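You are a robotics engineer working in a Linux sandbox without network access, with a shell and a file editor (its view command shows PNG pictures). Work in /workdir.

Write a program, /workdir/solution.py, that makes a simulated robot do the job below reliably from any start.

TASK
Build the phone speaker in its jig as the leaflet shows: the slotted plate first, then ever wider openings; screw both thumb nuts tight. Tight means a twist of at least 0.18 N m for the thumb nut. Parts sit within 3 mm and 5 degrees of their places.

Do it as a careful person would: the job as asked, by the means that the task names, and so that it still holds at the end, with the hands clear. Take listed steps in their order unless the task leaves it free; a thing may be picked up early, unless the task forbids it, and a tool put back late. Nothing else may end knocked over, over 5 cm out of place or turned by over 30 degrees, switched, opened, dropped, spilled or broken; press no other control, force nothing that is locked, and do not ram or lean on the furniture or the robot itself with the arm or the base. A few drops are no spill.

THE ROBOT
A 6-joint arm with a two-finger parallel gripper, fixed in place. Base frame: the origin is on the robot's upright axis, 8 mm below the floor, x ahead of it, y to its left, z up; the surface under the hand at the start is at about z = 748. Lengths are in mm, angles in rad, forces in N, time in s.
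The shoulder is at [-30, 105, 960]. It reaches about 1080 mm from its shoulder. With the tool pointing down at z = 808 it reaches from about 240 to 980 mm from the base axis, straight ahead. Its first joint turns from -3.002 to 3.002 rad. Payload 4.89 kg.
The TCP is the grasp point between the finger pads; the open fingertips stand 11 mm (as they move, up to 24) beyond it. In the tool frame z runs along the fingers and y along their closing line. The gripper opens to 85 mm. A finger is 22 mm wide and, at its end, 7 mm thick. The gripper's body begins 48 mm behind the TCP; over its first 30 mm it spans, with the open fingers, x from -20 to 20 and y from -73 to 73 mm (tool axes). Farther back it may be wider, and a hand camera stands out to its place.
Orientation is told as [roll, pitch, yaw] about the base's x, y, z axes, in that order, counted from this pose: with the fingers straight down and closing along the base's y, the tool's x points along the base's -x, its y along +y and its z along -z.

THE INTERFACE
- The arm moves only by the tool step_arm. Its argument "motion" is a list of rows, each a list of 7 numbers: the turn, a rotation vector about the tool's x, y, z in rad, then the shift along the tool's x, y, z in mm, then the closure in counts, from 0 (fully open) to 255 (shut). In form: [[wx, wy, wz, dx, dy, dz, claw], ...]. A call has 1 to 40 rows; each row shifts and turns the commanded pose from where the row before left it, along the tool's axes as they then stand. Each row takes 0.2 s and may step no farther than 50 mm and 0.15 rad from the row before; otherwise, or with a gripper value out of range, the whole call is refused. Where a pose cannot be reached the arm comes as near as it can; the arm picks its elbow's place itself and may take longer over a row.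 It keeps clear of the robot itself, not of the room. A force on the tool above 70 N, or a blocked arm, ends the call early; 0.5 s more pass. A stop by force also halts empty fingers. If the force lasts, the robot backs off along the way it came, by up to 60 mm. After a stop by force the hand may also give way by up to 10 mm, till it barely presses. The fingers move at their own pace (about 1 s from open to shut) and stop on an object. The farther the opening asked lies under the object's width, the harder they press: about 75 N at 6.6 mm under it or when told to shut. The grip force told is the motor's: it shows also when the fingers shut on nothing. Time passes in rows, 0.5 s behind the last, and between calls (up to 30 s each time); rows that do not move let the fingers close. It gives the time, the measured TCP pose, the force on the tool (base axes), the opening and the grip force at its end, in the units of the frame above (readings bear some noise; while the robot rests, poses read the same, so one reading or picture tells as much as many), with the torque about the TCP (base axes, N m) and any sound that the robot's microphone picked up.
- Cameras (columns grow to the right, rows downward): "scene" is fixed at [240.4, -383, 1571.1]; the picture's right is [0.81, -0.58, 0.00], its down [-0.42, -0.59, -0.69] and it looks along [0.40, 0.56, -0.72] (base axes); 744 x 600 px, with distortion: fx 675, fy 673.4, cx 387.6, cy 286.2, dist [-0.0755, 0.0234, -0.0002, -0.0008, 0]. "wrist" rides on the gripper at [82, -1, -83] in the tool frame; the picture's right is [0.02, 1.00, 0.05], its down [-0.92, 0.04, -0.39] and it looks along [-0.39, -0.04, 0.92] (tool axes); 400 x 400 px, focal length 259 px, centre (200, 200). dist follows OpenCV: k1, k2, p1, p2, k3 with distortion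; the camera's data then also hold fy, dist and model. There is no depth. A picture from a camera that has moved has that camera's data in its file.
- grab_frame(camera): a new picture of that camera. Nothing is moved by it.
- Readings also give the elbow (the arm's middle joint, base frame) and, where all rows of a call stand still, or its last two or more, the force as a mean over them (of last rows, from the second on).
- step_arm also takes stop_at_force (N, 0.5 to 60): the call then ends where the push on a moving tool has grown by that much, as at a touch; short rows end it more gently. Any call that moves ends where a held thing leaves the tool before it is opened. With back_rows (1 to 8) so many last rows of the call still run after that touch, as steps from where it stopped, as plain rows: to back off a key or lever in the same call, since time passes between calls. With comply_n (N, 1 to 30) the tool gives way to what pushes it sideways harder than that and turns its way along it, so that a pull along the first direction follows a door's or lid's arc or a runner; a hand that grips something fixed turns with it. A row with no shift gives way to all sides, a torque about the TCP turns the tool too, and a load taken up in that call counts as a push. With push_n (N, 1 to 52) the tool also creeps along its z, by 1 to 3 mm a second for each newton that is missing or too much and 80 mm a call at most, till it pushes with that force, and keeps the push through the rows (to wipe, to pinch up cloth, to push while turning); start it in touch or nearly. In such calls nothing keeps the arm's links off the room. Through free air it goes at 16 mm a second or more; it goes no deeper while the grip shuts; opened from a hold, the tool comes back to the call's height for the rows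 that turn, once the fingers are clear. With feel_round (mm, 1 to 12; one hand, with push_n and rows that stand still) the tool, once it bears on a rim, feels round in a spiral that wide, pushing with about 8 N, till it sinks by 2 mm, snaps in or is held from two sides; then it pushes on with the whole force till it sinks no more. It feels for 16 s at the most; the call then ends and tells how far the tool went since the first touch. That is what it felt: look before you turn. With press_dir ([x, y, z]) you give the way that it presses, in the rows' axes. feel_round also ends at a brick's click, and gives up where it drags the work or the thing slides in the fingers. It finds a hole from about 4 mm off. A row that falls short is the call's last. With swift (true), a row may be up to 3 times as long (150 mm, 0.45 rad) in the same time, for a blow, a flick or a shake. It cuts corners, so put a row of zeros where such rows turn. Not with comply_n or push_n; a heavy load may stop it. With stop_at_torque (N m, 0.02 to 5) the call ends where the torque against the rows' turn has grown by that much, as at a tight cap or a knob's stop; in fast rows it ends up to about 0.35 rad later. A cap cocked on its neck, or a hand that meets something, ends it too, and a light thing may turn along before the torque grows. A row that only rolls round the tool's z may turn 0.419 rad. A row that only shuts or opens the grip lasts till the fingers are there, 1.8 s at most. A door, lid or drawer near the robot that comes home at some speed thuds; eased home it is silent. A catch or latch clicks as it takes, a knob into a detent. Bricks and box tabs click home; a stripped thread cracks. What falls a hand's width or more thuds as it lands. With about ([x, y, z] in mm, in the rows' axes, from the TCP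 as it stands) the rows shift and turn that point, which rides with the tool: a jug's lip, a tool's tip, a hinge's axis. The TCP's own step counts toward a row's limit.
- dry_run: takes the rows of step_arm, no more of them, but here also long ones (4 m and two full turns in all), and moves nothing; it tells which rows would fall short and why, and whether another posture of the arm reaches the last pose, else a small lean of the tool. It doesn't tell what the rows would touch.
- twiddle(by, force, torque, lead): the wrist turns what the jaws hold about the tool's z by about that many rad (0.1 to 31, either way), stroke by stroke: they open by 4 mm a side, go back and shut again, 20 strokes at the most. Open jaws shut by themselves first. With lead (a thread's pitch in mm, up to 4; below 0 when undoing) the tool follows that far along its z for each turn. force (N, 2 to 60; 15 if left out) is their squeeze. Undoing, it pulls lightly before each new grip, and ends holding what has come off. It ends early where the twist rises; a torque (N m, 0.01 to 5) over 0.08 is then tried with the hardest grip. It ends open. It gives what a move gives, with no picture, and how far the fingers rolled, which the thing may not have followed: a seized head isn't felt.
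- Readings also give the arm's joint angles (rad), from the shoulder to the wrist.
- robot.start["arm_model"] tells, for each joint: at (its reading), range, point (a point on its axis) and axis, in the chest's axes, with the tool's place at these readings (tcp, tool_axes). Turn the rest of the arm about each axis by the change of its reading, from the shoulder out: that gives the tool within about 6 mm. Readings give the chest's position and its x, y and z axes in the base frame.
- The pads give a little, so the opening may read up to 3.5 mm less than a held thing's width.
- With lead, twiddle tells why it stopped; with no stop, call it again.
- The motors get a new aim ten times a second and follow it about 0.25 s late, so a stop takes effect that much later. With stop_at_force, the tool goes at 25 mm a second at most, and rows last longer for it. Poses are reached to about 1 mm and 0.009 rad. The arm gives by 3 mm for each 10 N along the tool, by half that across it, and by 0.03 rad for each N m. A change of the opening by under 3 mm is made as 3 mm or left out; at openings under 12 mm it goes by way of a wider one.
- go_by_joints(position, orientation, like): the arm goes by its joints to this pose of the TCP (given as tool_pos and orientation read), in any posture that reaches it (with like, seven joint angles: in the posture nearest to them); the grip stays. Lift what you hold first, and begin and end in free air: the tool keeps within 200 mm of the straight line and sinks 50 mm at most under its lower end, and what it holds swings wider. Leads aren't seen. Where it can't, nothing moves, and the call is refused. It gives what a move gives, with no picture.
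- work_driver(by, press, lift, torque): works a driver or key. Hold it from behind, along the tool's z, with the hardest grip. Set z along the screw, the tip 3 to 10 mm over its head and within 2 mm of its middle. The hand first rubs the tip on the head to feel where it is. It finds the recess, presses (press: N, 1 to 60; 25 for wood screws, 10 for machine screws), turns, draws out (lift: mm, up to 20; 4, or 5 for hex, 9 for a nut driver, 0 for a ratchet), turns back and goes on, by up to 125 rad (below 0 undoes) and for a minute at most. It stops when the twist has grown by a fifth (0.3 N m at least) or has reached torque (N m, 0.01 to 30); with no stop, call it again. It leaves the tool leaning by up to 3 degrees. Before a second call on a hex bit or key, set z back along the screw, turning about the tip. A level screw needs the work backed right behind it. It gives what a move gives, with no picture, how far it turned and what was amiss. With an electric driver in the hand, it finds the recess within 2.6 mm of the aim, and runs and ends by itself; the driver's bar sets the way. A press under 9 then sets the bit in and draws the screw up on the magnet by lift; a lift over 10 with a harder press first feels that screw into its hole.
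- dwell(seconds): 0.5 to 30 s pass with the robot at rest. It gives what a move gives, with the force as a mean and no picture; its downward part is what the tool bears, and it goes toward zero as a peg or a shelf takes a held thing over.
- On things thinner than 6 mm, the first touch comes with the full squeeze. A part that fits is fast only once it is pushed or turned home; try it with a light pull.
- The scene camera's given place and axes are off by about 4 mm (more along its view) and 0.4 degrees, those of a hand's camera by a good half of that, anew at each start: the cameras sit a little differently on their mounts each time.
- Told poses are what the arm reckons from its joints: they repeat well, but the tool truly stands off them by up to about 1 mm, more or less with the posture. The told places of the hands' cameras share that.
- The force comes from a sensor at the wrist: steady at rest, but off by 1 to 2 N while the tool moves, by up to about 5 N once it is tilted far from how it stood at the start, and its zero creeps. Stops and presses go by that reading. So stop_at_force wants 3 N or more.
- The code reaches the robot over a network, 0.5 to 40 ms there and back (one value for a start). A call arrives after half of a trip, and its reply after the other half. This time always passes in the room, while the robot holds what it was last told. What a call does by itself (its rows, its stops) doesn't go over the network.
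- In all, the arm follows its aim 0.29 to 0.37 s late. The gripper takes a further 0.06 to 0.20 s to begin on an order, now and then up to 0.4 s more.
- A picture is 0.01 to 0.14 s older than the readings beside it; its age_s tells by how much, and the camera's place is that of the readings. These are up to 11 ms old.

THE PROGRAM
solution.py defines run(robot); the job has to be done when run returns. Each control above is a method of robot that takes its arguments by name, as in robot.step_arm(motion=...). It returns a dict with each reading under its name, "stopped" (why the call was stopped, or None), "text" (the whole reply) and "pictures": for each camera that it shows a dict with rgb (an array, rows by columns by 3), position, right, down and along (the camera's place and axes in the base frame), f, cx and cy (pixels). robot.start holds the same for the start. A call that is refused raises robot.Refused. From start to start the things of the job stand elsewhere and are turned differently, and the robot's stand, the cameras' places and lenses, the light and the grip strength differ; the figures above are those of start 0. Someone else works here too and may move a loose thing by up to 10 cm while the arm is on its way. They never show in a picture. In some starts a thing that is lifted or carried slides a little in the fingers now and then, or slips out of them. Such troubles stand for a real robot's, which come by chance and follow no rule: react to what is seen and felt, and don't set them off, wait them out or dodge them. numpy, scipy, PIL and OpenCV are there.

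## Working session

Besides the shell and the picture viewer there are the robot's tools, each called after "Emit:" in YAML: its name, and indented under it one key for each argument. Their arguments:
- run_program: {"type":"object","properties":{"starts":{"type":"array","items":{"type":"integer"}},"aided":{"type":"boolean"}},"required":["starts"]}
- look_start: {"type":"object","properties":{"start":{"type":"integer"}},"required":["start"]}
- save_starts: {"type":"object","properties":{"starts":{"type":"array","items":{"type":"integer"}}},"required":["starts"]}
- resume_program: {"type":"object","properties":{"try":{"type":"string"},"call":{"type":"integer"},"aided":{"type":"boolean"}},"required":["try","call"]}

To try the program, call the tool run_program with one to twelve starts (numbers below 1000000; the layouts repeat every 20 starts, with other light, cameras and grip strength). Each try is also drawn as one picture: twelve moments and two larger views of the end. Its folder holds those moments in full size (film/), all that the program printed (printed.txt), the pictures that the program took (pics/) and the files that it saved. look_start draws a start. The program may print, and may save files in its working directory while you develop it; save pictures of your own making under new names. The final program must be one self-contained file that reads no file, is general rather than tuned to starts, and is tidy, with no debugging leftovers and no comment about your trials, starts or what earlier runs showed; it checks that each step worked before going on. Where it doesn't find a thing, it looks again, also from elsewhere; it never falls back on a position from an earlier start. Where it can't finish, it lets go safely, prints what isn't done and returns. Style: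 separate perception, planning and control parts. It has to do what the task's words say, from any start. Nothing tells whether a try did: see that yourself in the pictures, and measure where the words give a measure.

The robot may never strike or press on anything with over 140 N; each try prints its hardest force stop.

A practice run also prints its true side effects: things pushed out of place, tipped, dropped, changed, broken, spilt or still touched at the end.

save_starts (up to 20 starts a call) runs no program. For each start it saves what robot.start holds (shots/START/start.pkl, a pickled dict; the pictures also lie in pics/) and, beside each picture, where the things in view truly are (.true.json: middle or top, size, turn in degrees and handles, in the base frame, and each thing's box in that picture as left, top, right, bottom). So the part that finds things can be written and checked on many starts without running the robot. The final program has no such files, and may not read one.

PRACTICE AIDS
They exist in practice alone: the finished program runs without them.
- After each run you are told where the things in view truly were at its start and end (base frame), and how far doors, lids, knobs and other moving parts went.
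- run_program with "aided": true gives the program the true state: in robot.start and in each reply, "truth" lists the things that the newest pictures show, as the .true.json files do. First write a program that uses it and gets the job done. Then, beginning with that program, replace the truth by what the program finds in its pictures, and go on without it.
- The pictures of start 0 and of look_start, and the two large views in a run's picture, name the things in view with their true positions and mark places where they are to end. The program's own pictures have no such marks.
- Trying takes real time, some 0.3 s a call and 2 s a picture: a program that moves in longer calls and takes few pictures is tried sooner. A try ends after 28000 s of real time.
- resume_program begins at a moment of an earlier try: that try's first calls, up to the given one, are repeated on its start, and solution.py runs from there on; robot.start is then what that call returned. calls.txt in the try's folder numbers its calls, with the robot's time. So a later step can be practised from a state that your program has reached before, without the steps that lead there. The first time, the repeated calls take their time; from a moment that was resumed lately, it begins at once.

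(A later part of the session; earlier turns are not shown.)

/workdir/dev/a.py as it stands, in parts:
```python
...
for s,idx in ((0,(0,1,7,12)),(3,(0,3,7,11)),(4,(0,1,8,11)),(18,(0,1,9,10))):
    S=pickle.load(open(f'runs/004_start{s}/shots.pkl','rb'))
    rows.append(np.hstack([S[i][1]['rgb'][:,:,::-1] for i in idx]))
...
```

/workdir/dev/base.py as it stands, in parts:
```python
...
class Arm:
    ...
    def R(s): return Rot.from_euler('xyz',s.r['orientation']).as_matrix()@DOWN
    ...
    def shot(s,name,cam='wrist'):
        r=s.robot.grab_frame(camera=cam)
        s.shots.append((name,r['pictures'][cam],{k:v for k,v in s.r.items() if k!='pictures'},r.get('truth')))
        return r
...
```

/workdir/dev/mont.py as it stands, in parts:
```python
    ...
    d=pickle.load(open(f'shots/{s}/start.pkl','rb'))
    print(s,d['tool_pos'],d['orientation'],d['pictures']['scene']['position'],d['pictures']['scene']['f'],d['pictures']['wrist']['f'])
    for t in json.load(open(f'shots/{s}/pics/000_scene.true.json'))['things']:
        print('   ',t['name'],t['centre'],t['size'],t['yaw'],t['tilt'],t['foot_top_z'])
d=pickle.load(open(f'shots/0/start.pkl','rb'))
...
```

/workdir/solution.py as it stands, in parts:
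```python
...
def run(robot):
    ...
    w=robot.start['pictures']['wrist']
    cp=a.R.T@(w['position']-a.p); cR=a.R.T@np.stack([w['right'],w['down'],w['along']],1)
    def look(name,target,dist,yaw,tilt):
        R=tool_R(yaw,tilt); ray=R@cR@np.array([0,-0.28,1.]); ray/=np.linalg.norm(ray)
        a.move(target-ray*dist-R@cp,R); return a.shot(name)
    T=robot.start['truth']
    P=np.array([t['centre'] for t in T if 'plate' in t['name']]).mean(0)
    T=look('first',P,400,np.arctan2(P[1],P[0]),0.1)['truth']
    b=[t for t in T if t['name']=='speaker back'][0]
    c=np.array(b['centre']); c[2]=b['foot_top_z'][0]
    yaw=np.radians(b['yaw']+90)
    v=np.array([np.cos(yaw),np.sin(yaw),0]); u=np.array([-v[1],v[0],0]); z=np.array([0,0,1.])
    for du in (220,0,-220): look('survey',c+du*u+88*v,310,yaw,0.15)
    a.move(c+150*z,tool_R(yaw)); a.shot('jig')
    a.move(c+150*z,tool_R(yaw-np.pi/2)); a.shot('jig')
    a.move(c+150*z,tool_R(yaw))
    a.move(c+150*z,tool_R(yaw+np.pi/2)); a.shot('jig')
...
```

View /workdir/dev/a.png

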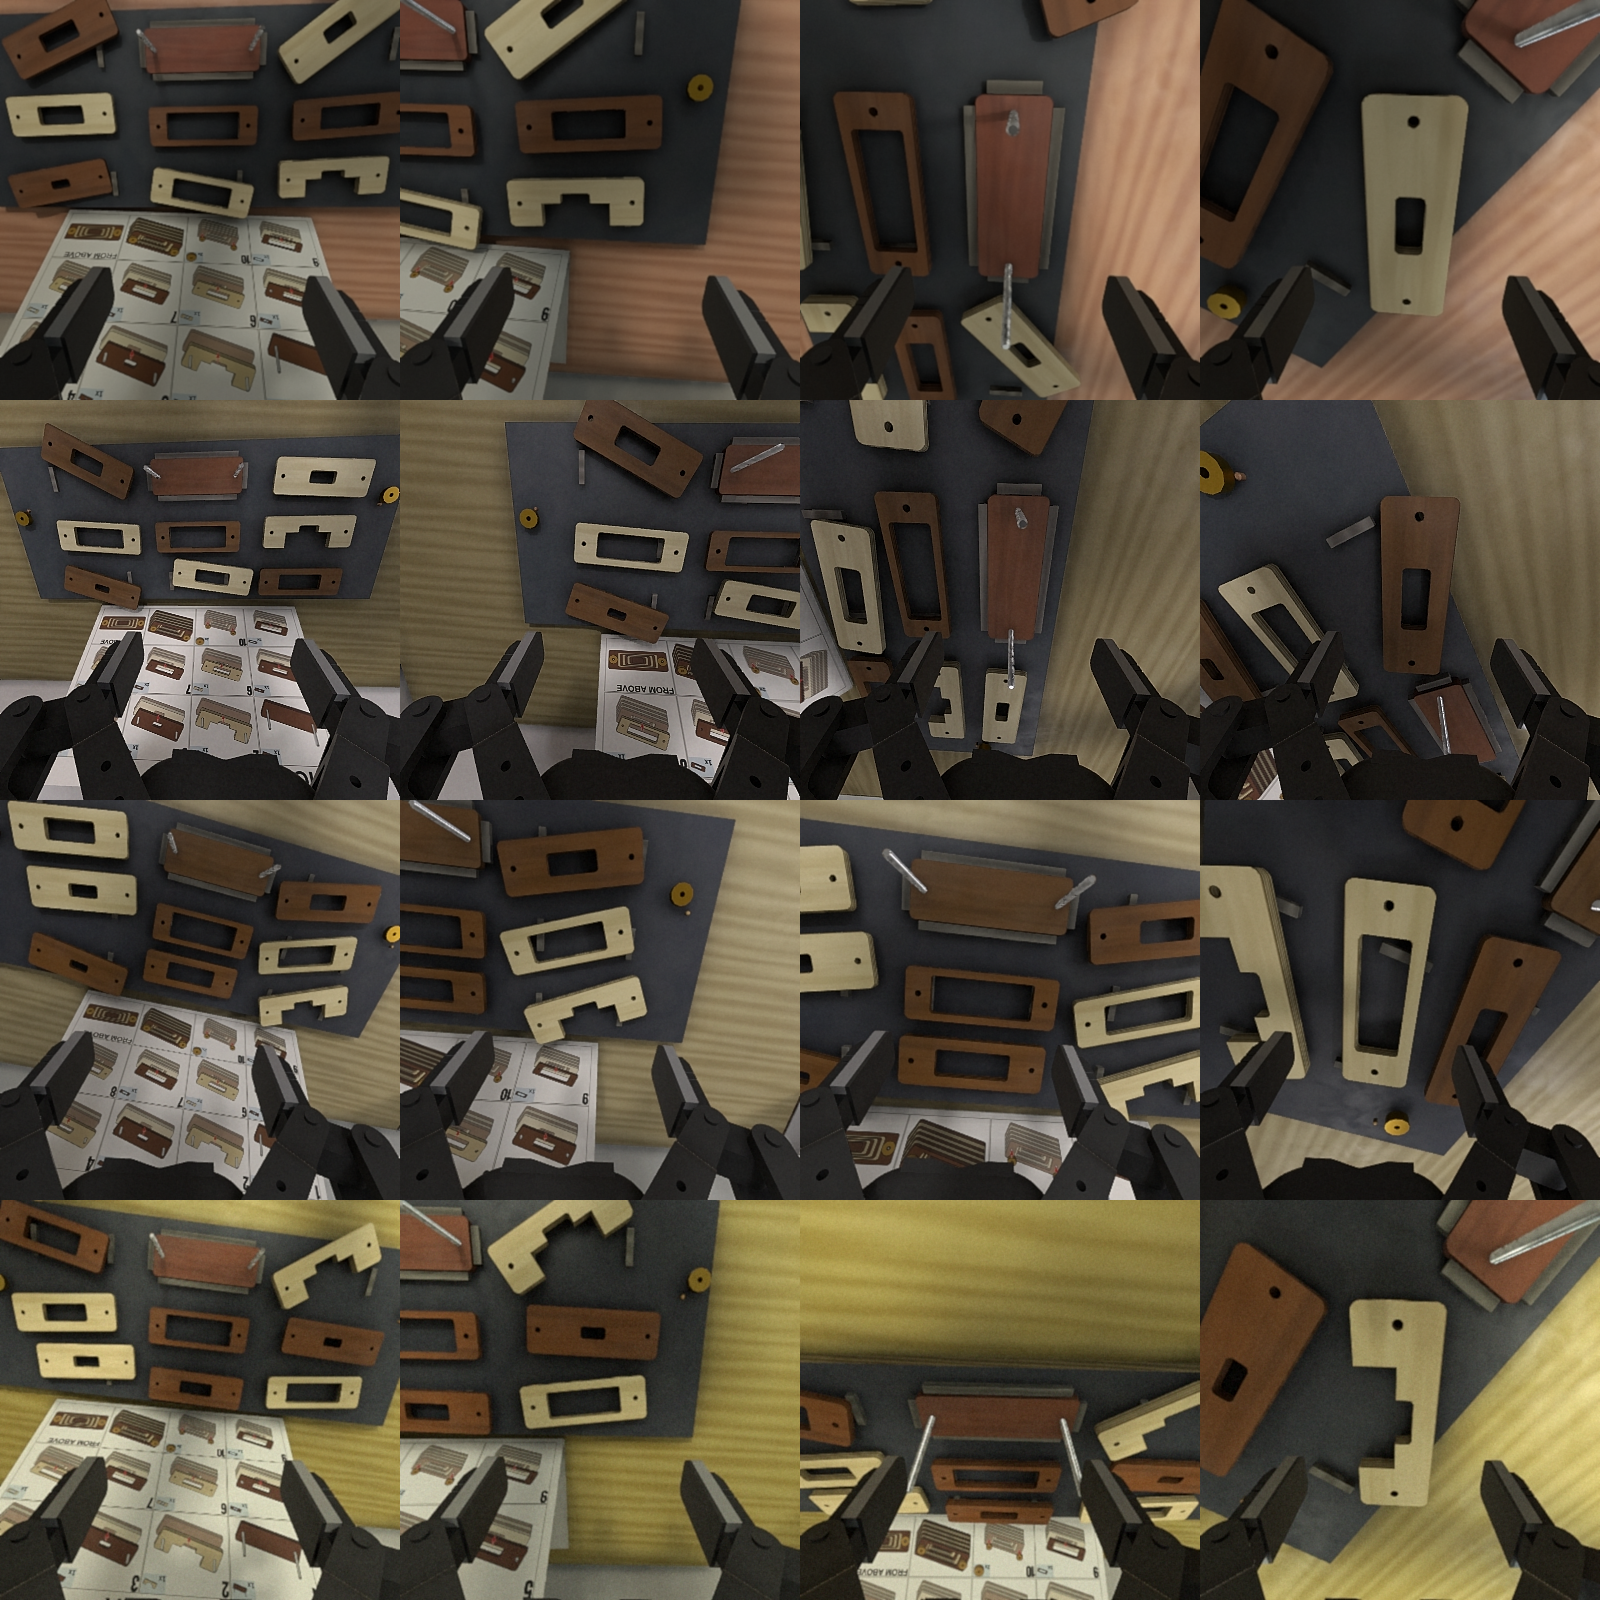

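```bash
cd /workdir; mkdir -p src; cat > src/a_head.py <<'E'
"""Builds the phone speaker in its jig: slotted plate, seven horn plates, two thumb nuts.

Lengths are in mm, angles in rad and forces in N. The file has four parts:
models (the kit and the gripper), perception, planning and control.
"""
from dataclasses import dataclass, field, replace

import cv2
import numpy as np
from scipy import fft, ndimage
from scipy.optimize import linear_sum_assignment
from scipy.spatial.transform import Rotation

# ======================================================================================
# Models
# ======================================================================================

UP = np.array([0.0, 0.0, 1.0])
FINGERS_DOWN = np.diag([-1.0, 1.0, -1.0])


def rotation(vector):
    return Rotation.from_rotvec(np.asarray(vector, float)).as_matrix()


def rotation_vector(matrix):
    return Rotation.from_matrix(matrix).as_rotvec()


def unit(vectors):
    return vectors / np.maximum(np.linalg.norm(vectors, axis=-1, keepdims=True), 1e-9)


def wrap(angle, period=2 * np.pi):
    return (angle + period / 2) % period - period / 2


@dataclass(frozen=True)
class Pose:
    """A frame: its axes as the columns of R and its origin p."""
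    R: np.ndarray = field(default_factory=lambda: np.eye(3))
    p: np.ndarray = field(default_factory=lambda: np.zeros(3))

    @staticmethod
    def level(p, yaw):
        return Pose(rotation(yaw * UP), np.array(p, float))

    def __matmul__(self, other):
        return Pose(self.R @ other.R, self.R @ other.p + self.p)

    def inverse(self):
        return Pose(self.R.T, -self.R.T @ self.p)

    def apply(self, points):
        return np.asarray(points, float) @ self.R.T + self.p

    def local(self, points):
        return (np.asarray(points, float) - self.p) @ self.R

    def shifted(self, x=0.0, y=0.0, z=0.0):
        """Moved along its own axes."""
        return Pose(self.R, self.apply([x, y, z]))

    def raised(self, height):
        return Pose(self.R, self.p + height * UP)

    def at_height(self, z):
        return self.raised(z - self.p[2])

    def turned(self, angle):
        """Turned about its own z."""
        return Pose(self.R @ rotation(angle * UP), self.p)

    @property
    def yaw(self):
        return float(np.arctan2(self.R[1, 0], self.R[0, 0]))

    @property
    def tilt(self):
        return float(np.arccos(min(1.0, abs(self.R[2, 2]))))


E
cat > src/b_models.py <<'E'
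# The kit's drawing. Each kit is larger or smaller by one factor, which is measured.
PLATE_LENGTH, PLATE_WIDTH, CORNER_RADIUS = 156.0, 54.5, 6.0
STUD_OFFSET, STUD_RADIUS, STUD_HEIGHT, HOLE_RADIUS = 65.0, 3.0, 81.0, 3.3
NUT_RADIUS, NUT_HEIGHT, NUT_BORE_RADIUS = 12.6, 13.6, 3.2
NOTCH = [(39.5, 27.25), (39.5, 0.0), (17.0, 0.0), (17.0, -11.6)]
RISER_HEIGHT = 7.0


def polygon_edge(corners, spacing=2.5):
    """Rows of (x, y, nx, ny) along a line that has the material on its left."""
    rows = []
    for start, end in zip(np.array(corners[:-1], float), np.array(corners[1:], float)):
        length = np.linalg.norm(end - start)
        along = (end - start) / length
        for distance in np.linspace(1.5, length - 1.5, max(2, round(length / spacing))):
            rows.append([*(start + distance * along), along[1], -along[0]])
    return np.array(rows)


def arc_edge(centre, radius, angles):
    normals = np.stack([np.cos(angles), np.sin(angles)], axis=1)
    return np.hstack([np.array(centre) + radius * normals, normals])


def circle_edge(centre, radius, count):
    return arc_edge(centre, radius, np.arange(count) * 2 * np.pi / count)


def rounded_edge(length, width, radius):
    a, b = length / 2, width / 2
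    half = np.vstack([
        polygon_edge([(a, radius - b), (a, b - radius)]),
        arc_edge((a - radius, b - radius), radius, np.radians([25, 65])),
        polygon_edge([(a - radius, b), (radius - a, b)]),
        arc_edge((radius - a, b - radius), radius, np.radians([115, 155]))])
    return np.vstack([half, -half])


def hollow(edge):
    return edge * [1, 1, -1, -1]


class Shape:
    """The top face of a part, centred on the origin: its outer edge, opening and holes."""
    OUTER, OPENING, HOLES = range(3)

    def __init__(self, name, thickness, face, outer, opening=(), holes=()):
        edges = [np.reshape(edge, (-1, 4)) for edge in (outer, opening, holes)]
        rows = np.vstack(edges)
        self.name, self.thickness = name, thickness
        self.points = np.pad(rows[:, :2], ((0, 0), (0, 1)))
        self.normals = np.pad(rows[:, 2:], ((0, 0), (0, 1)))
        self.section = np.repeat(np.arange(3), [len(edge) for edge in edges])
        self.face = np.pad(np.array(face, float), ((0, 0), (0, 1)))


def kit_shapes():
    outer = rounded_edge(PLATE_LENGTH, PLATE_WIDTH, CORNER_RADIUS)
    holes = hollow(np.vstack([circle_edge((x, 0), HOLE_RADIUS, 12) for x in (-STUD_OFFSET, STUD_OFFSET)]))
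    face = [(x, y) for x in (-72, -65, -58, 58, 65, 72) for y in (-20, -15, -10, 10, 15, 20)]
    notch = polygon_edge(NOTCH + [(-x, y) for x, y in reversed(NOTCH)])
    cut_away = (abs(outer[:, 0]) < NOTCH[0][0] + 1) & (outer[:, 1] > 0)
    plates = [Shape("slotted plate", 11.7, face, outer[~cut_away], notch, holes)]
    for rank in range(7):
        opening = hollow(rounded_edge(29.7 + 12.4 * rank, 14.0 + 4.0 * rank, 3.0))
        plates.append(Shape(f"horn plate {rank + 1}", 8.8, face, outer, opening, holes))
    back = Shape("speaker back", 11.7, face, outer)
    nut = Shape("thumb nut", NUT_HEIGHT, circle_edge((0, 0), 8.0, 12)[:, :2], circle_edge((0, 0), NUT_RADIUS, 40),
                holes=hollow(circle_edge((0, 0), NUT_BORE_RADIUS, 20)))
    return back, plates, nut


BACK, PLATES, NUT = kit_shapes()
SLOTTED = PLATES[0]


@dataclass(frozen=True)
class Part:
    """A shape at a pose (that of its top face); support is the share of its edges that were seen there."""
    shape: Shape
    pose: Pose
    scale: float
    support: float = 0.0

    def place(self, points):
        return self.pose.apply(self.scale * np.asarray(points, float))

    @property
    def thickness(self):
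        return self.scale * self.shape.thickness


# The gripper, in the tool frame.
FULL_OPENING, FINGER_WIDTH, FINGER_THICKNESS = 85.0, 22.0, 7.0


def fingertip_reach(opening):
    """How far the fingertips stand beyond the TCP: they swing forward on their links as they close."""
    return np.sqrt(57.0 ** 2 - (opening / 2 - 5.0) ** 2) - 32.0


def gripper_blocks(opening):
    """Corner points of convex blocks that enclose the fingers, their links and the gripper's body."""
    inner, tip = opening / 2, fingertip_reach(opening)
    finger = [(x, y, z) for x in (-13, 13)
              for y, z in ((inner - 2, tip + 3), (inner + 10, tip + 3), (inner - 2, tip - 42), (inner + 22, tip - 42))]
    links = [(x, y, z) for x in (-20, 20) for y, z in ((inner, tip - 38), (inner + 28, tip - 38), (8, -62), (75, -62))]
    body = [(x, y, z) for x in (-20, 20) for y in (-45, 45) for z in (-48, -62)]
    return [np.array(block) * [1, side, 1] for block in (finger, links) for side in (-1, 1)] + [np.array(body)]


E
cat > src/c_percept.py <<'E'
# ======================================================================================
# Perception
# ======================================================================================

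class View:
    """A picture with its camera. For the wrist camera, the pixels that show the gripper are masked."""

    def __init__(self, picture, tool=None, opening=FULL_OPENING, correction=Pose()):
        axes = np.stack([picture[name] for name in ("right", "down", "along")], axis=1)
        self.told = Pose(rotation(rotation_vector(axes)), np.array(picture["position"], float))
        self.camera = self.told @ correction
        self.tool = tool
        self.focal = np.array([picture["f"], picture.get("fy") or picture["f"]])
        self.centre = np.array([picture["cx"], picture["cy"]]) - 0.5
        self.distortion = picture.get("dist")
        self.image = cv2.GaussianBlur(np.asarray(picture["rgb"], np.float32), (0, 0), 0.6)
        self.clear = np.zeros(self.image.shape[:2], np.uint8)
        self.clear[2:-2, 2:-2] = 1
        if tool is not None:
            for block in gripper_blocks(opening):
                corners = self.project(tool.apply(block)).round().astype(np.int32)
                cv2.fillConvexPoly(self.clear, cv2.convexHull(corners), 0)

    def project(self, points):
        local = self.camera.local(points)
        xy = np.clip(local[..., :2] / np.maximum(local[..., 2:], 1e-3), -5, 5)
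        if self.distortion is not None:
            k1, k2, p1, p2, k3 = self.distortion
            x, y = xy[..., 0], xy[..., 1]
            r2 = x * x + y * y
            radial = 1 + r2 * (k1 + r2 * (k2 + r2 * k3))
            bent = np.stack([x * radial + 2 * p1 * x * y + p2 * (r2 + 2 * x * x),
                             y * radial + p1 * (r2 + 2 * y * y) + 2 * p2 * x * y], axis=-1)
            xy = np.where(r2[..., None] < 1.0, bent, xy)
        return xy * self.focal + self.centre

    def rays(self, pixels):
        xy = (np.asarray(pixels, float) - self.centre) / self.focal
        return unit(np.concatenate([xy, np.ones_like(xy[..., :1])], axis=-1)) @ self.camera.R.T

    def shows(self, pixels):
        index = np.clip(pixels.round().astype(int), 0, np.array(self.clear.shape[::-1]) - 1)
        return self.clear[index[..., 1], index[..., 0]] > 0

    def colours(self, pixels):
        grid = np.asarray(pixels, np.float32).reshape(-1, pixels.shape[-2], 2)
        values = cv2.remap(self.image, grid, None, cv2.INTER_CUBIC, borderMode=cv2.BORDER_REPLICATE)
        return np.maximum(values, 0).reshape(*pixels.shape[:-1], 3)


def colour_distance(colours, reference):
    """Difference of colours in which hue counts for more than shade."""
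    ratio = np.log((colours + 8.0) / (reference + 8.0))
    shade = ratio.mean(axis=-1)
    return np.hypot(shade, 2.0 * np.linalg.norm(ratio - shade[..., None], axis=-1))


class EdgeMap:
    """The edges of a view, laid onto a level plane, for finding parts whose place is unknown."""
    CELL = 1.5

    def __init__(self, view, centre, radius):
        steps = np.arange(-radius, radius, self.CELL)
        self.origin = np.array(centre, float) - [radius, radius, 0]
        x, y = np.meshgrid(centre[0] + steps, centre[1] + steps)
        pixels = view.project(np.stack([x, y, np.full_like(x, centre[2])], axis=-1))
        self.seen = ndimage.binary_erosion(view.shows(pixels), iterations=2)
        self.image = view.colours(pixels)
        smooth = cv2.GaussianBlur(np.log(self.image + 20.0), (0, 0), 0.7)
        gradient = (cv2.Sobel(smooth, cv2.CV_32F, 1, 0) + 1j * cv2.Sobel(smooth, cv2.CV_32F, 0, 1)) / 8
        doubled = (gradient ** 2).sum(axis=-1)
        self.field = (doubled / (abs(doubled) + 0.08 ** 2) * self.seen).astype(np.complex64)

    def outlines(self, shape, scale, count, yaws=np.radians(np.arange(0, 180, 2.0))):
        """The poses at which the shape's outer edge and holes fit best, with their scores."""
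        keep = shape.section != Shape.OPENING
        points = (shape.points[keep, 0] + 1j * shape.points[keep, 1]) * scale / self.CELL
        normals = shape.normals[keep, 0] + 1j * shape.normals[keep, 1]
        size = [fft.next_fast_len(n + int(abs(points).max())) for n in self.field.shape]
        spectrum = fft.fft2(self.field, size)
        best, best_yaw = np.full(size, -1.0, np.float32), np.zeros(size, np.float32)
        for yaw in yaws:
            turn = np.exp(1j * yaw)
            cells = np.round(points * turn)
            template = np.zeros(size, np.complex64)
            np.add.at(template, (cells.imag.astype(int), cells.real.astype(int)), (normals * turn) ** 2)
            score = fft.ifft2(spectrum * fft.fft2(template).conj()).real / len(points)
            best_yaw[score > best] = yaw
            best = np.maximum(best, score)
        best = best[:self.field.shape[0], :self.field.shape[1]]
        rows, columns = np.nonzero((best == ndimage.maximum_filter(best, 15)) & (best > 0.2))
        order = np.argsort(-best[rows, columns])[:count]
        return [(Pose.level(self.origin + self.CELL * np.array([column, row, 0]), best_yaw[row, column]),
                 float(best[row, column])) for row, column in zip(rows[order], columns[order])]


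@dataclass
class EdgeMatch:
    """For the edge points of a part that a view shows: where the picture has them, and how clearly."""
    index: np.ndarray
    pixels: np.ndarray
    normals: np.ndarray
    offset: np.ndarray
    weight: np.ndarray


def match_edges(view, part, reach):
    """Looks across each edge, up to `reach` mm either way, for the place where the face's colour ends."""
    points = part.place(part.shape.points)
    outward = part.shape.normals @ part.pose.R.T
    pixels = view.project(points)
    index = np.nonzero(view.shows(pixels))[0]
    face = view.project(part.place(part.shape.face))
    face = face[view.shows(face)]
    if len(index) < 12 or len(face) < 4:
        return None
    points, outward, pixels = points[index], outward[index], pixels[index]
    tangents = unit(view.project(points + 0.2 * np.cross(part.pose.R[:, 2], outward)) - pixels)
    normals = tangents[:, ::-1] * [1, -1]
    normals *= np.sign(((view.project(points + 0.2 * outward) - pixels) * normals).sum(axis=1))[:, None]

    sight = view.camera.p - points
    spread = np.clip(reach * view.focal[0] / np.linalg.norm(sight, axis=1), 1.5, 30.0)
    steps = np.arange(-2 * np.ceil(spread.max()) - 6, 2 * np.ceil(spread.max()) + 7) / 2
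    profile = view.colours(pixels[:, None] + steps[None, :, None] * normals[:, None])
    colour = np.median(view.colours(face), axis=0)
    slope = np.linalg.norm(np.roll(profile, -1, 1) - np.roll(profile, 1, 1), axis=-1) / (np.linalg.norm(colour) + 20)
    likeness = 1 / (1 + (colour_distance(np.roll(profile, 4, 1), colour) / 0.35) ** 2)
    clarity = slope ** 2 / (slope ** 2 + 0.08 ** 2) * likeness
    distance = abs(steps) / spread[:, None]
    peaks = (slope >= np.roll(slope, 1, 1)) & (slope > np.roll(slope, -1, 1)) & (distance <= 1)
    score = clarity * peaks * (1 - 0.4 * distance ** 2)
    rows, best = np.arange(len(index)), np.clip(score.argmax(axis=1), 2, len(steps) - 3)
    before, top, after = (slope[rows, best + k] for k in (-2, 0, 2))
    offset = steps[best] + np.clip(0.5 * (after - before) / np.maximum(2 * top - before - after, 1e-6), -0.5, 0.5)
    weight = np.where(score[rows, best] > 0, clarity[rows, best], 0.0)
    return EdgeMatch(index, pixels + offset[:, None] * normals, normals, offset, weight)


def edge_equations(view, part, match, tolerance):
    """Residuals in pixels, robust weights, and the derivatives by the part's pose, its scale and the camera's pose."""
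    points = part.place(part.shape.points[match.index])
    local = view.camera.local(points)
    residual = ((view.project(points) - match.pixels) * match.normals).sum(axis=1)
    across = match.normals * view.focal / local[:, 2:]
    by_local = np.column_stack([across, -(across * local[:, :2]).sum(axis=1) / local[:, 2]])
    by_point = by_local @ view.camera.R.T
    arm = points - part.pose.p
    by_pose = np.hstack([by_point, np.cross(arm, by_point)])
    by_scale = (by_point * arm).sum(axis=1) / part.scale
    by_camera = -np.hstack([by_local, np.cross(local, by_local)])
    outward = part.shape.normals[match.index] @ part.pose.R.T
    wall_in_view = (outward * (view.camera.p - points)).sum(axis=1) > 0
    soft = np.maximum(0.35, tolerance * view.focal[0] / local[:, 2])
    weight = match.weight * np.where(wall_in_view, 0.5, 1.0) / (1 + (residual / soft) ** 2) ** 2
    return residual, weight, by_pose, by_scale, by_camera


def nudged(pose, step):
    return Pose(rotation(step[3:6]) @ pose.R, pose.p + step[:3])


def edge_support(views, part):
    """The share of the part's edges in view that the pictures bear out, with each kind of edge counting alike."""
    found, shown = np.zeros(3), np.zeros(3)
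    for view in views:
        match = match_edges(view, part, 0.8)
        if match is not None:
            limit = max(0.9, 0.55 * view.focal[0] / np.linalg.norm(view.camera.p - part.pose.p))
            section = part.shape.section[match.index]
            found += np.bincount(section, (abs(match.offset) < limit) & (match.weight > 0.15), 3)
            shown += np.bincount(section, minlength=3)
    needed = 0.5 * np.bincount(part.shape.section, minlength=3)
    return float(np.average(found / np.maximum(np.maximum(shown, needed), 1), weights=(needed > 0) * [2, 2, 1]))


def fit_part(views, part, reaches=(6.0, 4.0, 2.0, 1.0, 0.8), stiffness=(0.0, 0.0, 0.0, 20.0, 20.0, 0.0)):
    """Pulls the part onto the edges in the views; `stiffness` holds it to its first pose, axis by axis."""
    start, prior = part.pose, np.diag(np.array(stiffness) + [1e-3, 1e-3, 1e-3, 1.0, 1.0, 1.0])
    for reach in reaches:
        matches = [(view, match_edges(view, part, reach)) for view in views]
        for tolerance in (reach, reach / 2, reach / 3, reach / 4):
            drift = np.concatenate([part.pose.p - start.p, rotation_vector(part.pose.R @ start.R.T)])
            normal, pull = prior.copy(), prior @ drift
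            for view, match in matches:
                if match is not None:
                    residual, weight, by_pose, _, _ = edge_equations(view, part, match, tolerance)
                    normal += (by_pose.T * weight) @ by_pose
                    pull += (by_pose.T * weight) @ residual
            part = replace(part, pose=nudged(part.pose, -np.linalg.solve(normal, pull)))
    return replace(part, support=edge_support(views, part))


def calibrate(views, parts, correction):
    """Fits all parts to all wrist views at once, along with the kit's scale and the camera's seat on its bracket.

    The unknowns are, in this order: the camera's correction, the scale, a widening of all faces by blur,
    each part's pose, and for each view how far the arm truly stood off its told place.
    """
    first_view = 8 + 6 * len(parts)
    sigma = np.concatenate([[2.5] * 3, [0.006] * 3, [1.0, 0.3], ([100.0] * 3 + [1.0] * 3) * len(parts),
                            [0.25] * (3 * len(views))])
    prior = (0.6 / sigma) ** 2
    blur, stand_off = 0.0, np.zeros((len(views), 3))
    for reach in (5.0, 3.0, 2.0, 1.0, 0.8):
        matches = [(v, k, match_edges(view, part, reach)) for v, view in enumerate(views)
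                   for k, part in enumerate(parts) if unit(view.camera.p - part.pose.p)[2] > 0.6]
        for tolerance in (reach, reach / 2, reach / 4):
            state = np.concatenate([correction.p, rotation_vector(correction.R), [0.0, blur],
                                    np.zeros(6 * len(parts)), stand_off.ravel()])
            normal, pull = np.diag(prior), prior * state
            for v, k, match in matches:
                if match is None:
                    continue
                widened = replace(match, pixels=match.pixels - blur * match.normals)
                residual, weight, by_pose, by_scale, by_camera = edge_equations(views[v], parts[k], widened, tolerance)
                rows = np.column_stack([by_camera, by_scale, np.ones(len(weight)), by_pose, -by_pose[:, :3]])
                at = np.r_[0:8, 8 + 6 * k:14 + 6 * k, first_view + 3 * v:first_view + 3 * v + 3]
                normal[np.ix_(at, at)] += (rows.T * weight) @ rows
                pull[at] += (rows.T * weight) @ residual
            step = -np.linalg.solve(normal, pull)
            correction = correction @ Pose(rotation(step[3:6]), step[:3])
            blur += step[7]
            stand_off += step[first_view:].reshape(-1, 3)
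            parts = [replace(part, pose=nudged(part.pose, step[8 + 6 * k:]), scale=part.scale + step[6])
                     for k, part in enumerate(parts)]
            for view, shift in zip(views, stand_off):
                view.camera = Pose(p=shift.copy()) @ view.told @ correction
    calibrate.dbg = (blur, stand_off, np.sqrt(np.diag(np.linalg.inv(normal)))[:8] * 0.6)
    return correction, [replace(part, support=edge_support(views, part)) for part in parts]


def identify_plate(views, pose, scale, shapes):
    """Of the given shapes, the one that fits best at about this pose."""
    outline = fit_part(views, Part(BLANK, pose, scale), (6.0, 4.0, 2.0, 1.0))
    guesses = [Part(shape, outline.pose, scale) for shape in shapes]
    if SLOTTED in shapes:
        guesses.append(Part(SLOTTED, outline.pose.turned(np.pi), scale))
    guesses.sort(key=lambda guess: -edge_support(views, guess))
    return max((fit_part(views, guess, (2.0, 1.0, 0.8)) for guess in guesses[:2]), key=lambda part: part.support)


E
python3 - <<'E'
import re
p='/workdir/src/b_models.py'
s=open(p).read()
s=s.replace('''    return back, plates, nut
''','''    return back, plates, Shape("plate", 8.8, face, outer, holes=holes), nut
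''').replace("BACK, PLATES, NUT = kit_shapes()","BACK, PLATES, BLANK, NUT = kit_shapes()")
open(p,'w').write(s)
E
cat > dev/lib.py <<'E'
import glob,pickle,json,time,sys
for f in sorted(glob.glob('/workdir/src/*.py')): exec(compile(open(f).read(),f,'exec'))
np.set_printoptions(precision=2,suppress=True,linewidth=170)
def toolpose(r): return Pose(Rotation.from_euler('xyz',r['orientation']).as_matrix()@FINGERS_DOWN,np.array(r['tool_pos'],float))
def load(run):
    S=pickle.load(open(f'/workdir/runs/{run}/shots.pkl','rb'))
    return S,[View(s[1],toolpose(s[2]) if s[1]['rgb'].shape[0]==400 else None,s[2]['grip_width']) for s in S]
def draw(view,parts,k=2,gain=1.3,mask=True):
    im=cv2.resize(np.clip(view.image[:,:,::-1]*gain,0,255).astype('uint8'),None,fx=k,fy=k,interpolation=cv2.INTER_CUBIC)
    if mask:
        cs,_=cv2.findContours(cv2.resize(view.clear,None,fx=k,fy=k,interpolation=0),cv2.RETR_LIST,cv2.CHAIN_APPROX_SIMPLE); cv2.drawContours(im,cs,-1,(255,0,0),1)
    for p in parts:
        for u in (view.project(p.place(p.shape.points))+.5)*k-.5: cv2.circle(im,(int(round(u[0])),int(round(u[1]))),1 if k>1.5 else 0,(0,255,0),-1)
    return im
def sheet(ims,n,name='a'):
    ims=list(ims)
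    while len(ims)%n: ims.append(ims[0]*0)
    cv2.imwrite(f'/workdir/dev/{name}.png',np.vstack([np.hstack(ims[i:i+n]) for i in range(0,len(ims),n)]))
E
cat > dev/t1.py <<'E'
from lib import *
for s in range(20):
    d=pickle.load(open(f'../shots/{s}/start.pkl','rb')); T=json.load(open(f'../shots/{s}/pics/000_scene.true.json'))['things']
    t0=time.time()
    v=View(d['pictures']['scene']); m=EdgeMap(v,[600,0,770],750) 
    out=[]
    for pose,sc in m.outlines(BLANK,1.0,13):
        dd=[np.linalg.norm(np.array(t['centre'][:2])-pose.p[:2]) for t in T]; i=np.argmin(dd)
        p=identify_plate([v],pose,1.0,PLATES+[BACK])
        out.append(f"{i if dd[i]<25 else 'x'}/{(PLATES+[BACK]).index(p.shape)}:{sc:.2f},{p.support:.2f}")
    print(s,round(time.time()-t0,1),' '.join(out))
E
cd dev; python3 t1.py
```

```text
0 2.1 4/4:0.91,1.00 2/2:0.88,1.00 6/6:0.79,1.00 7/7:0.79,1.00 3/3:0.77,1.00 1/1:0.75,0.98 5/5:0.73,1.00 0/0:0.68,1.00 x/8:0.57,0.92 x/8:0.53,0.32 7/0:0.52,0.15 x/3:0.49,0.21 x/8:0.49,0.32
1 2.0 4/4:0.91,1.00 2/2:0.91,0.99 11/8:0.91,0.97 3/3:0.83,1.00 7/7:0.79,1.00 5/5:0.77,1.00 0/0:0.72,0.99 1/1:0.65,0.95 x/8:0.57,0.74 x/7:0.57,0.19 x/8:0.56,0.73 x/8:0.56,0.71 x/8:0.56,0.72
2 1.9 2/2:0.92,1.00 6/6:0.92,1.00 4/4:0.90,1.00 7/7:0.85,1.00 3/3:0.81,1.00 1/1:0.78,1.00 5/5:0.76,0.98 0/0:0.73,1.00 x/8:0.61,0.89 x/0:0.59,0.19 x/8:0.54,0.20 x/0:0.54,0.15 x/8:0.54,0.40
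3 1.9 2/2:0.86,0.99 4/4:0.83,1.00 5/5:0.74,1.00 7/8:0.69,1.00 0/0:0.65,1.00 x/8:0.58,0.30 7/8:0.58,0.30 6/6:0.54,0.67 x/8:0.54,0.59 x/8:0.54,0.59 1/1:0.53,0.86 x/8:0.52,0.42 x/2:0.52,0.33
4 1.9 4/4:0.91,1.00 2/2:0.89,1.00 3/3:0.88,1.00 7/7:0.85,1.00 6/8:0.82,0.99 5/5:0.81,1.00 1/1:0.75,1.00 10/8:0.60,0.91 7/8:0.55,0.31 x/8:0.54,0.14 x/8:0.48,0.85 x/8:0.47,0.28 x/7:0.45,0.06
5 1.9 2/2:0.91,0.99 6/6:0.91,1.00 4/4:0.90,1.00 3/3:0.81,1.00 11/7:0.81,1.00 0/0:0.75,1.00 1/1:0.73,0.99 5/5:0.64,0.99 x/2:0.58,0.28 10/8:0.57,0.90 x/3:0.56,0.14 x/8:0.53,0.37 11/8:0.53,0.41
6 1.8 4/4:0.91,0.99 6/6:0.90,1.00 5/5:0.80,1.00 2/2:0.79,1.00 7/8:0.74,0.99 1/8:0.73,1.00 3/3:0.71,1.00 0/0:0.69,1.00 x/8:0.60,0.69 x/8:0.59,0.63 x/8:0.58,0.74 x/0:0.55,0.20 10/8:0.55,0.89
7 1.8 2/8:0.84,1.00 6/8:0.83,1.00 4/4:0.81,1.00 7/7:0.77,1.00 3/3:0.73,1.00 5/5:0.72,1.00 1/1:0.71,1.00 10/8:0.65,0.92 x/8:0.60,0.37 7/0:0.59,0.14 x/8:0.59,0.07 x/8:0.58,0.13 0/0:0.58,1.00
8 1.8 6/8:0.92,1.00 2/2:0.85,1.00 7/7:0.79,1.00 5/5:0.77,0.97 1/1:0.74,1.00 x/0:0.74,0.97 3/8:0.71,1.00 10/8:0.62,0.93 7/8:0.59,0.74 x/8:0.58,0.33 x/8:0.56,0.47 x/0:0.52,0.14 0/8:0.52,0.63
9 1.9 4/8:0.84,0.96 2/2:0.82,0.98 6/6:0.75,0.99 1/1:0.71,1.00 7/8:0.69,0.99 0/0:0.68,0.96 3/8:0.60,0.82 5/5:0.54,0.97 x/8:0.53,0.93 x/8:0.52,0.70 x/0:0.52,0.19 x/8:0.51,0.74 x/8:0.51,0.85
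10 2.0 11/2:0.85,1.00 6/6:0.81,1.00 4/4:0.80,1.00 7/7:0.75,1.00 1/1:0.74,1.00 3/3:0.72,1.00 5/5:0.64,1.00 10/8:0.60,0.91 0/0:0.59,1.00 x/8:0.59,0.40 x/8:0.55,0.35 6/8:0.54,0.32 x/8:0.54,0.66
11 1.8 2/8:0.86,0.96 4/4:0.79,1.00 6/6:0.74,0.99 7/8:0.72,1.00 1/1:0.65,0.99 0/0:0.59,1.00 5/8:0.59,0.97 x/8:0.53,0.59 4/8:0.53,0.34 x/8:0.53,0.44 10/8:0.52,0.83 3/3:0.52,0.96 7/8:0.51,0.62
12 1.9 2/2:0.91,1.00 4/4:0.90,0.97 6/6:0.88,1.00 7/7:0.81,1.00 1/1:0.75,0.99 5/5:0.73,1.00 3/3:0.73,0.97 0/0:0.70,1.00 x/8:0.60,0.94 x/8:0.57,0.40 x/8:0.56,0.28 7/8:0.56,0.55 x/8:0.52,0.28
13 1.8 2/2:0.95,0.97 6/8:0.93,1.00 4/4:0.92,1.00 5/5:0.85,1.00 3/3:0.80,0.99 0/0:0.76,1.00 1/1:0.75,0.98 7/8:0.73,1.00 10/8:0.64,0.85 x/8:0.56,0.11 x/4:0.55,0.09 7/8:0.51,0.36 11/8:0.49,0.17
14 1.9 4/8:0.95,1.00 2/8:0.94,1.00 6/6:0.91,1.00 7/7:0.87,1.00 3/3:0.82,1.00 5/5:0.79,1.00 1/1:0.73,0.98 0/0:0.69,1.00 x/8:0.56,0.61 x/1:0.56,0.23 10/8:0.56,0.94 x/8:0.54,0.15 x/8:0.52,0.22
15 2.0 2/2:0.89,1.00 6/6:0.86,1.00 4/4:0.86,0.98 1/1:0.85,1.00 7/7:0.82,1.00 3/3:0.75,0.98 0/0:0.70,1.00 5/5:0.70,0.99 x/8:0.64,0.39 10/8:0.60,0.90 6/1:0.56,0.30 x/8:0.56,0.47 x/8:0.50,0.56
16 2.1 6/6:0.89,1.00 2/2:0.86,1.00 4/4:0.85,1.00 7/7:0.78,1.00 5/5:0.73,0.99 1/8:0.70,1.00 0/0:0.70,1.00 3/3:0.70,0.99 10/8:0.60,0.92 x/1:0.57,0.30 x/8:0.56,0.49 x/8:0.54,0.52 x/8:0.51,0.21
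17 2.0 6/6:0.80,0.99 4/4:0.79,1.00 2/2:0.78,0.99 7/7:0.73,1.00 1/1:0.69,1.00 5/5:0.68,1.00 3/3:0.62,0.98 x/8:0.59,0.69 0/0:0.58,0.99 x/8:0.58,0.76 x/8:0.56,0.39 7/8:0.54,0.50 x/7:0.53,0.14
18 1.9 6/8:0.94,0.99 4/4:0.92,1.00 2/8:0.92,1.00 1/1:0.87,1.00 7/7:0.87,1.00 3/8:0.81,1.00 0/0:0.67,1.00 5/8:0.61,0.88 6/8:0.60,0.30 x/8:0.60,0.24 7/1:0.59,0.20 x/8:0.56,0.21 x/8:0.55,0.81
19 1.9 2/2:0.88,1.00 6/6:0.87,1.00 4/4:0.81,1.00 7/7:0.76,1.00 5/5:0.75,1.00 0/0:0.74,0.99 3/3:0.61,0.96 10/8:0.59,0.88 x/0:0.54,0.13 1/1:0.53,0.76 4/8:0.53,0.71 7/8:0.51,0.30 x/8:0.44,0.11
```

```bash
cd /workdir/dev; cat > t2.py <<'E'
from lib import *
res={}
for s in (0,1,3,4,5,13,15,18):
    S,V=load(f'004_start{s}')
    T=S[0][3]
    parts=[]
    pl=[t for t in T if 'plate' in t['name']]
    for sh,t in zip(PLATES,pl): parts.append(Part(sh,Pose.level(np.array(t['centre'])+[0,0,t['size'][2]/2],np.radians(t['yaw'])),t['size'][0]/156))
    b=[t for t in T if 'back' in t['name']][0]
    parts.append(Part(BACK,Pose.level([*b['centre'][:2],b['foot_top_z'][0]+12],np.radians(b['yaw'])),parts[0].scale))
    t0=time.time()
    corr,P=calibrate(V[:10],parts,Pose())
    blur,so,sd=calibrate.dbg
    print(s,round(time.time()-t0,1),'corr',corr.p,np.degrees(rotation_vector(corr.R)),'L',round(P[0].scale*156,2),pl[0]['size'][0],'blur',round(blur,2),'so',so.std(0),'sd',sd[:3])
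    d=np.array([p.pose.p-q.pose.p for p,q in zip(P,parts)])
    print('   dpos',d[:8].mean(0),d[:8].std(0),'back',d[8],'tilt',np.degrees([p.pose.tilt for p in P]).round(1),'sup',np.array([p.support for p in P]))
    pickle.dump((corr,P),open(f'cal{s}.pkl','wb'))
    for i in range(10,len(V)):
        v=V[i]; v.camera=v.told@corr
        p=min(P,key=lambda p:np.linalg.norm(p.pose.p[:2]-v.tool.p[:2])); q=fit_part([v],p)
        print('      hover',p.shape.name,q.pose.p-p.pose.p,np.degrees(rotation_vector(q.pose.R@p.pose.R.T)),round(q.support,2))
    for v in V[:10]:
        for p in P:
            m=match_edges(v,p,0.8)
            if m is None: continue
            r,w,bp,_,_=edge_equations(v,p,m,0.5)
            g=(bp[:,:3]*(p.shape.normals[m.index]@p.pose.R.T)).sum(1)
            a=res.setdefault(p.shape.name,np.zeros((2,len(p.shape.points))))
            a[0,m.index]+=-(r+blur)*g*w; a[1,m.index]+=g*g*w
for sh in PLATES+[BACK]:
    a=res[sh.name]; f=lambda k: round(a[0,k].sum()/max(a[1,k].sum(),1e-9),2)
    nx=abs(sh.normals[:,0])>.99; ny=abs(sh.normals[:,1])>.99; o=sh.section==0; i=sh.section==1; h=sh.section==2
    out=sh.normals[:,0]*np.sign(sh.points[:,0])
    print(sh.name,'outer x',f(o&nx),'y',f(o&ny),'c',f(o&~nx&~ny),'open x',f(i&nx),'y',f(i&ny),'c',f(i&~nx&~ny),'hole',f(h),f(h&(out>.8)),f(h&(out<-.8)))
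sh=SLOTTED;a=res[sh.name];print(np.c_[sh.points[:,:2],a[0]/a[1]][sh.section==1][::4].T)
E
python3 t2.py
```

```text
0 0.4 corr [0.39 0.84 2.1 ] [-0.13  0.09  0.16] L 157.43 157.0 blur 0.06 so [0.13 0.08 0.16] sd [0.2  0.34 0.77]
   dpos [-0.58 -0.02  0.84] [0.25 0.29 0.51] back [-1.09 -0.4  -0.74] tilt [0.3 3.3 3.8 0.3 0.1 0.3 0.8 0.8 1.9] sup [0.96 0.99 0.98 0.95 0.96 0.99 0.93 0.93 0.83]
      hover slotted plate [-0.23  0.24  0.48] [-0.1   0.79  0.01] 0.98
      hover horn plate 1 [0.12 0.4  0.28] [-0.99  0.91 -0.08] 1.0
      hover horn plate 2 [0.14 0.06 0.08] [-0.12  0.2  -0.01] 1.0
      hover horn plate 7 [ 0.06  0.33 -0.01] [-0.02  1.11 -0.05] 0.75
1 0.4 corr [-0.96  0.77 -3.84] [ 0.01 -0.27 -0.09] L 156.99 156.0 blur 0.01 so [0.27 0.56 0.24] sd [0.19 0.34 0.7 ]
   dpos [ 0.47 -0.55  1.46] [0.24 0.47 0.37] back [-0.26 -0.27  0.07] tilt [0.2 0.6 0.7 0.8 0.6 0.4 1.3 0.6 0.7] sup [0.98 0.96 0.95 0.98 0.96 0.98 0.99 0.88 0.88]
      hover slotted plate [-0.56 -0.22 -0.14] [-0.04 -0.85 -0.1 ] 0.96
      hover horn plate 7 [-0.35  0.73 -0.44] [-0.07  0.09  0.03] 0.94
3 0.5 corr [-2.03 -0.53 -0.35] [-0.21 -0.1  -0.03] L 151.18 150.0 blur -0.08 so [0.11 0.13 0.13] sd [0.16 0.33 0.65]
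   dpos [-0.34 -0.28  0.27] [0.46 0.29 0.21] back [-0.26  0.   -0.65] tilt [0.5 0.7 0.6 3.2 0.4 1.  0.4 0.6 0.2] sup [1.   0.99 1.   0.98 0.99 0.99 0.98 0.99 0.87]
      hover slotted plate [ 0.09  0.12 -0.71] [ 0.21 -0.36 -0.04] 0.99
      hover horn plate 3 [ 0.4   0.66 -0.79] [-0.16 -0.5   0.01] 0.99
      hover horn plate 7 [ 0.11  0.36 -1.22] [ 0.4   0.26 -0.1 ] 0.78
4 0.4 corr [ 0.12 -0.22 -4.86] [-0.06 -0.13  0.18] L 159.32 158.0 blur -0.03 so [0.13 0.13 0.19] sd [0.17 0.36 0.69]
   dpos [ 1.19 -0.03  3.01] [0.46 0.46 0.54] back [0.05 0.28 1.26] tilt [0.1 0.9 0.5 0.3 1.3 0.5 6.6 0.9 0.5] sup [1.   0.91 0.99 0.98 0.97 1.   0.99 0.99 0.87]
      hover slotted plate [-0.66 -0.42 -0.48] [-0.59  0.4   0.04] 0.99
      hover horn plate 6 [-0.6  -0.42 -0.08] [ 0.38 -0.55 -0.04] 0.82
      hover horn plate 7 [-0.4  -0.03 -0.58] [-0.14  0.63 -0.15] 0.82
5 0.4 corr [-1.6  -0.16 -5.18] [-0.01 -0.03  0.21] L 153.14 152.0 blur 0.03 so [0.13 0.19 0.09] sd [0.19 0.39 0.74]
   dpos [-0.2   0.24 -1.64] [0.4  0.26 0.43] back [-1.5   0.11 -3.31] tilt [0.4 0.8 0.5 0.5 0.7 3.  0.2 1.1 2.9] sup [0.99 0.99 0.97 1.   0.99 0.97 0.98 0.96 0.89]
      hover slotted plate [ 0.16 -0.2  -0.21] [ 0.    0.04 -0.  ] 0.99
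      hover horn plate 5 [-0.03 -0.23 -0.24] [ 0.94 -1.39  0.11] 0.99
      hover horn plate 7 [-0.11  0.37 -0.78] [ 0.04  0.37 -0.03] 0.8
13 0.4 corr [1.06 0.16 3.12] [-0.36 -0.04 -0.02] L 155.27 154.0 blur 0.02 so [0.12 0.09 0.09] sd [0.18 0.34 0.7 ]
   dpos [-0.07 -0.34  1.76] [0.38 0.36 0.21] back [-0.01 -0.19  0.73] tilt [0.3 0.3 0.1 0.9 0.7 0.5 0.3 6.5 0.8] sup [0.99 0.99 0.99 0.98 1.   1.   0.99 0.93 0.85]
      hover slotted plate [-0.07 -0.03 -0.3 ] [0.04 0.29 0.01] 0.98
      hover horn plate 7 [-0.24 -0.24 -0.32] [ 0.46 -0.69  0.02] 0.82
15 0.4 corr [-0.05  0.34  4.3 ] [-0.05  0.43  0.06] L 158.09 157.0 blur -0.05 so [0.07 0.11 0.1 ] sd [0.18 0.32 0.71]
   dpos [-0.48 -0.9  -0.58] [0.38 0.26 0.42] back [-0.45 -0.27 -0.5 ] tilt [0.9 0.2 0.2 0.3 0.9 1.4 1.5 1.  0.4] sup [0.96 1.   1.   0.99 0.97 0.98 1.   0.92 0.88]
      hover slotted plate [ 0.18  0.69 -0.9 ] [-0.07 -1.01 -0.04] 0.99
      hover horn plate 7 [ 0.17  0.64 -0.64] [ 0.52  0.64 -0.02] 0.74
18 0.5 corr [ 2.99  3.05 -3.34] [0.19 0.05 0.05] L 156.29 156.0 blur 0.11 so [0.18 0.08 0.15] sd [0.19 0.33 0.78]
   dpos [-0.31 -0.74  0.67] [0.51 0.46 0.48] back [-0.32  0.33 -0.29] tilt [3.8 0.2 1.4 0.8 0.4 6.6 1.  1.1 2.5] sup [0.97 0.98 0.97 0.99 0.98 0.95 0.96 0.94 0.81]
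      hover slotted plate [ 0.37 -0.07  0.59] [-0.07 -0.01 -0.08] 0.97
      hover horn plate 5 [ 0.18 -0.1   0.47] [-0.39  0.6   0.04] 0.92
      hover horn plate 7 [0.09 0.08 0.22] [ 0.36  0.2  -0.01] 0.88
slotted plate outer x -0.03 y 0.07 c -0.09 open x -0.03 y 0.08 c 0.0 hole 0.21 0.27 0.21
horn plate 1 outer x -0.04 y 0.03 c -0.17 open x 0.06 y 0.1 c 0.31 hole 0.28 0.34 0.21
horn plate 2 outer x -0.01 y 0.03 c -0.11 open x -0.03 y -0.02 c 0.15 hole 0.27 0.36 0.24
horn plate 3 outer x -0.07 y -0.02 c -0.14 open x -0.21 y -0.11 c 0.04 hole 0.24 0.28 0.22
horn plate 4 outer x -0.02 y 0.08 c -0.13 open x -0.28 y -0.02 c 0.06 hole 0.27 0.28 0.25
horn plate 5 outer x -0.06 y 0.01 c -0.24 open x -0.19 y -0.1 c -0.03 hole 0.34 0.39 0.28
horn plate 6 outer x -0.03 y 0.04 c -0.14 open x -0.14 y -0.09 c 0.01 hole 0.31 0.26 0.38
horn plate 7 outer x -0.06 y -0.05 c -0.24 open x -0.29 y -0.22 c -0.16 hole 0.27 0.24 0.3
speaker back outer x -0.07 y -0.04 c -0.1 open x 0.0 y 0.0 c 0.0 hole 0.0 0.0 0.0
[[ 39.5   39.5   39.5   35.56  25.81  17.    17.     8.35  -1.19 -10.73 -17.   -18.5  -28.25 -38.   -39.5  -39.5 ]
 [ 25.75  16.05   6.35   0.     0.    -1.5  -10.1  -11.6  -11.6  -11.6   -7.95   0.     0.     0.     8.77  18.47]
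 [ -0.05  -0.03  -0.03   0.08   0.07  -0.08   0.25   0.06   0.06   0.03   0.01   0.1    0.14   0.01  -0.03  -0.05]]
```

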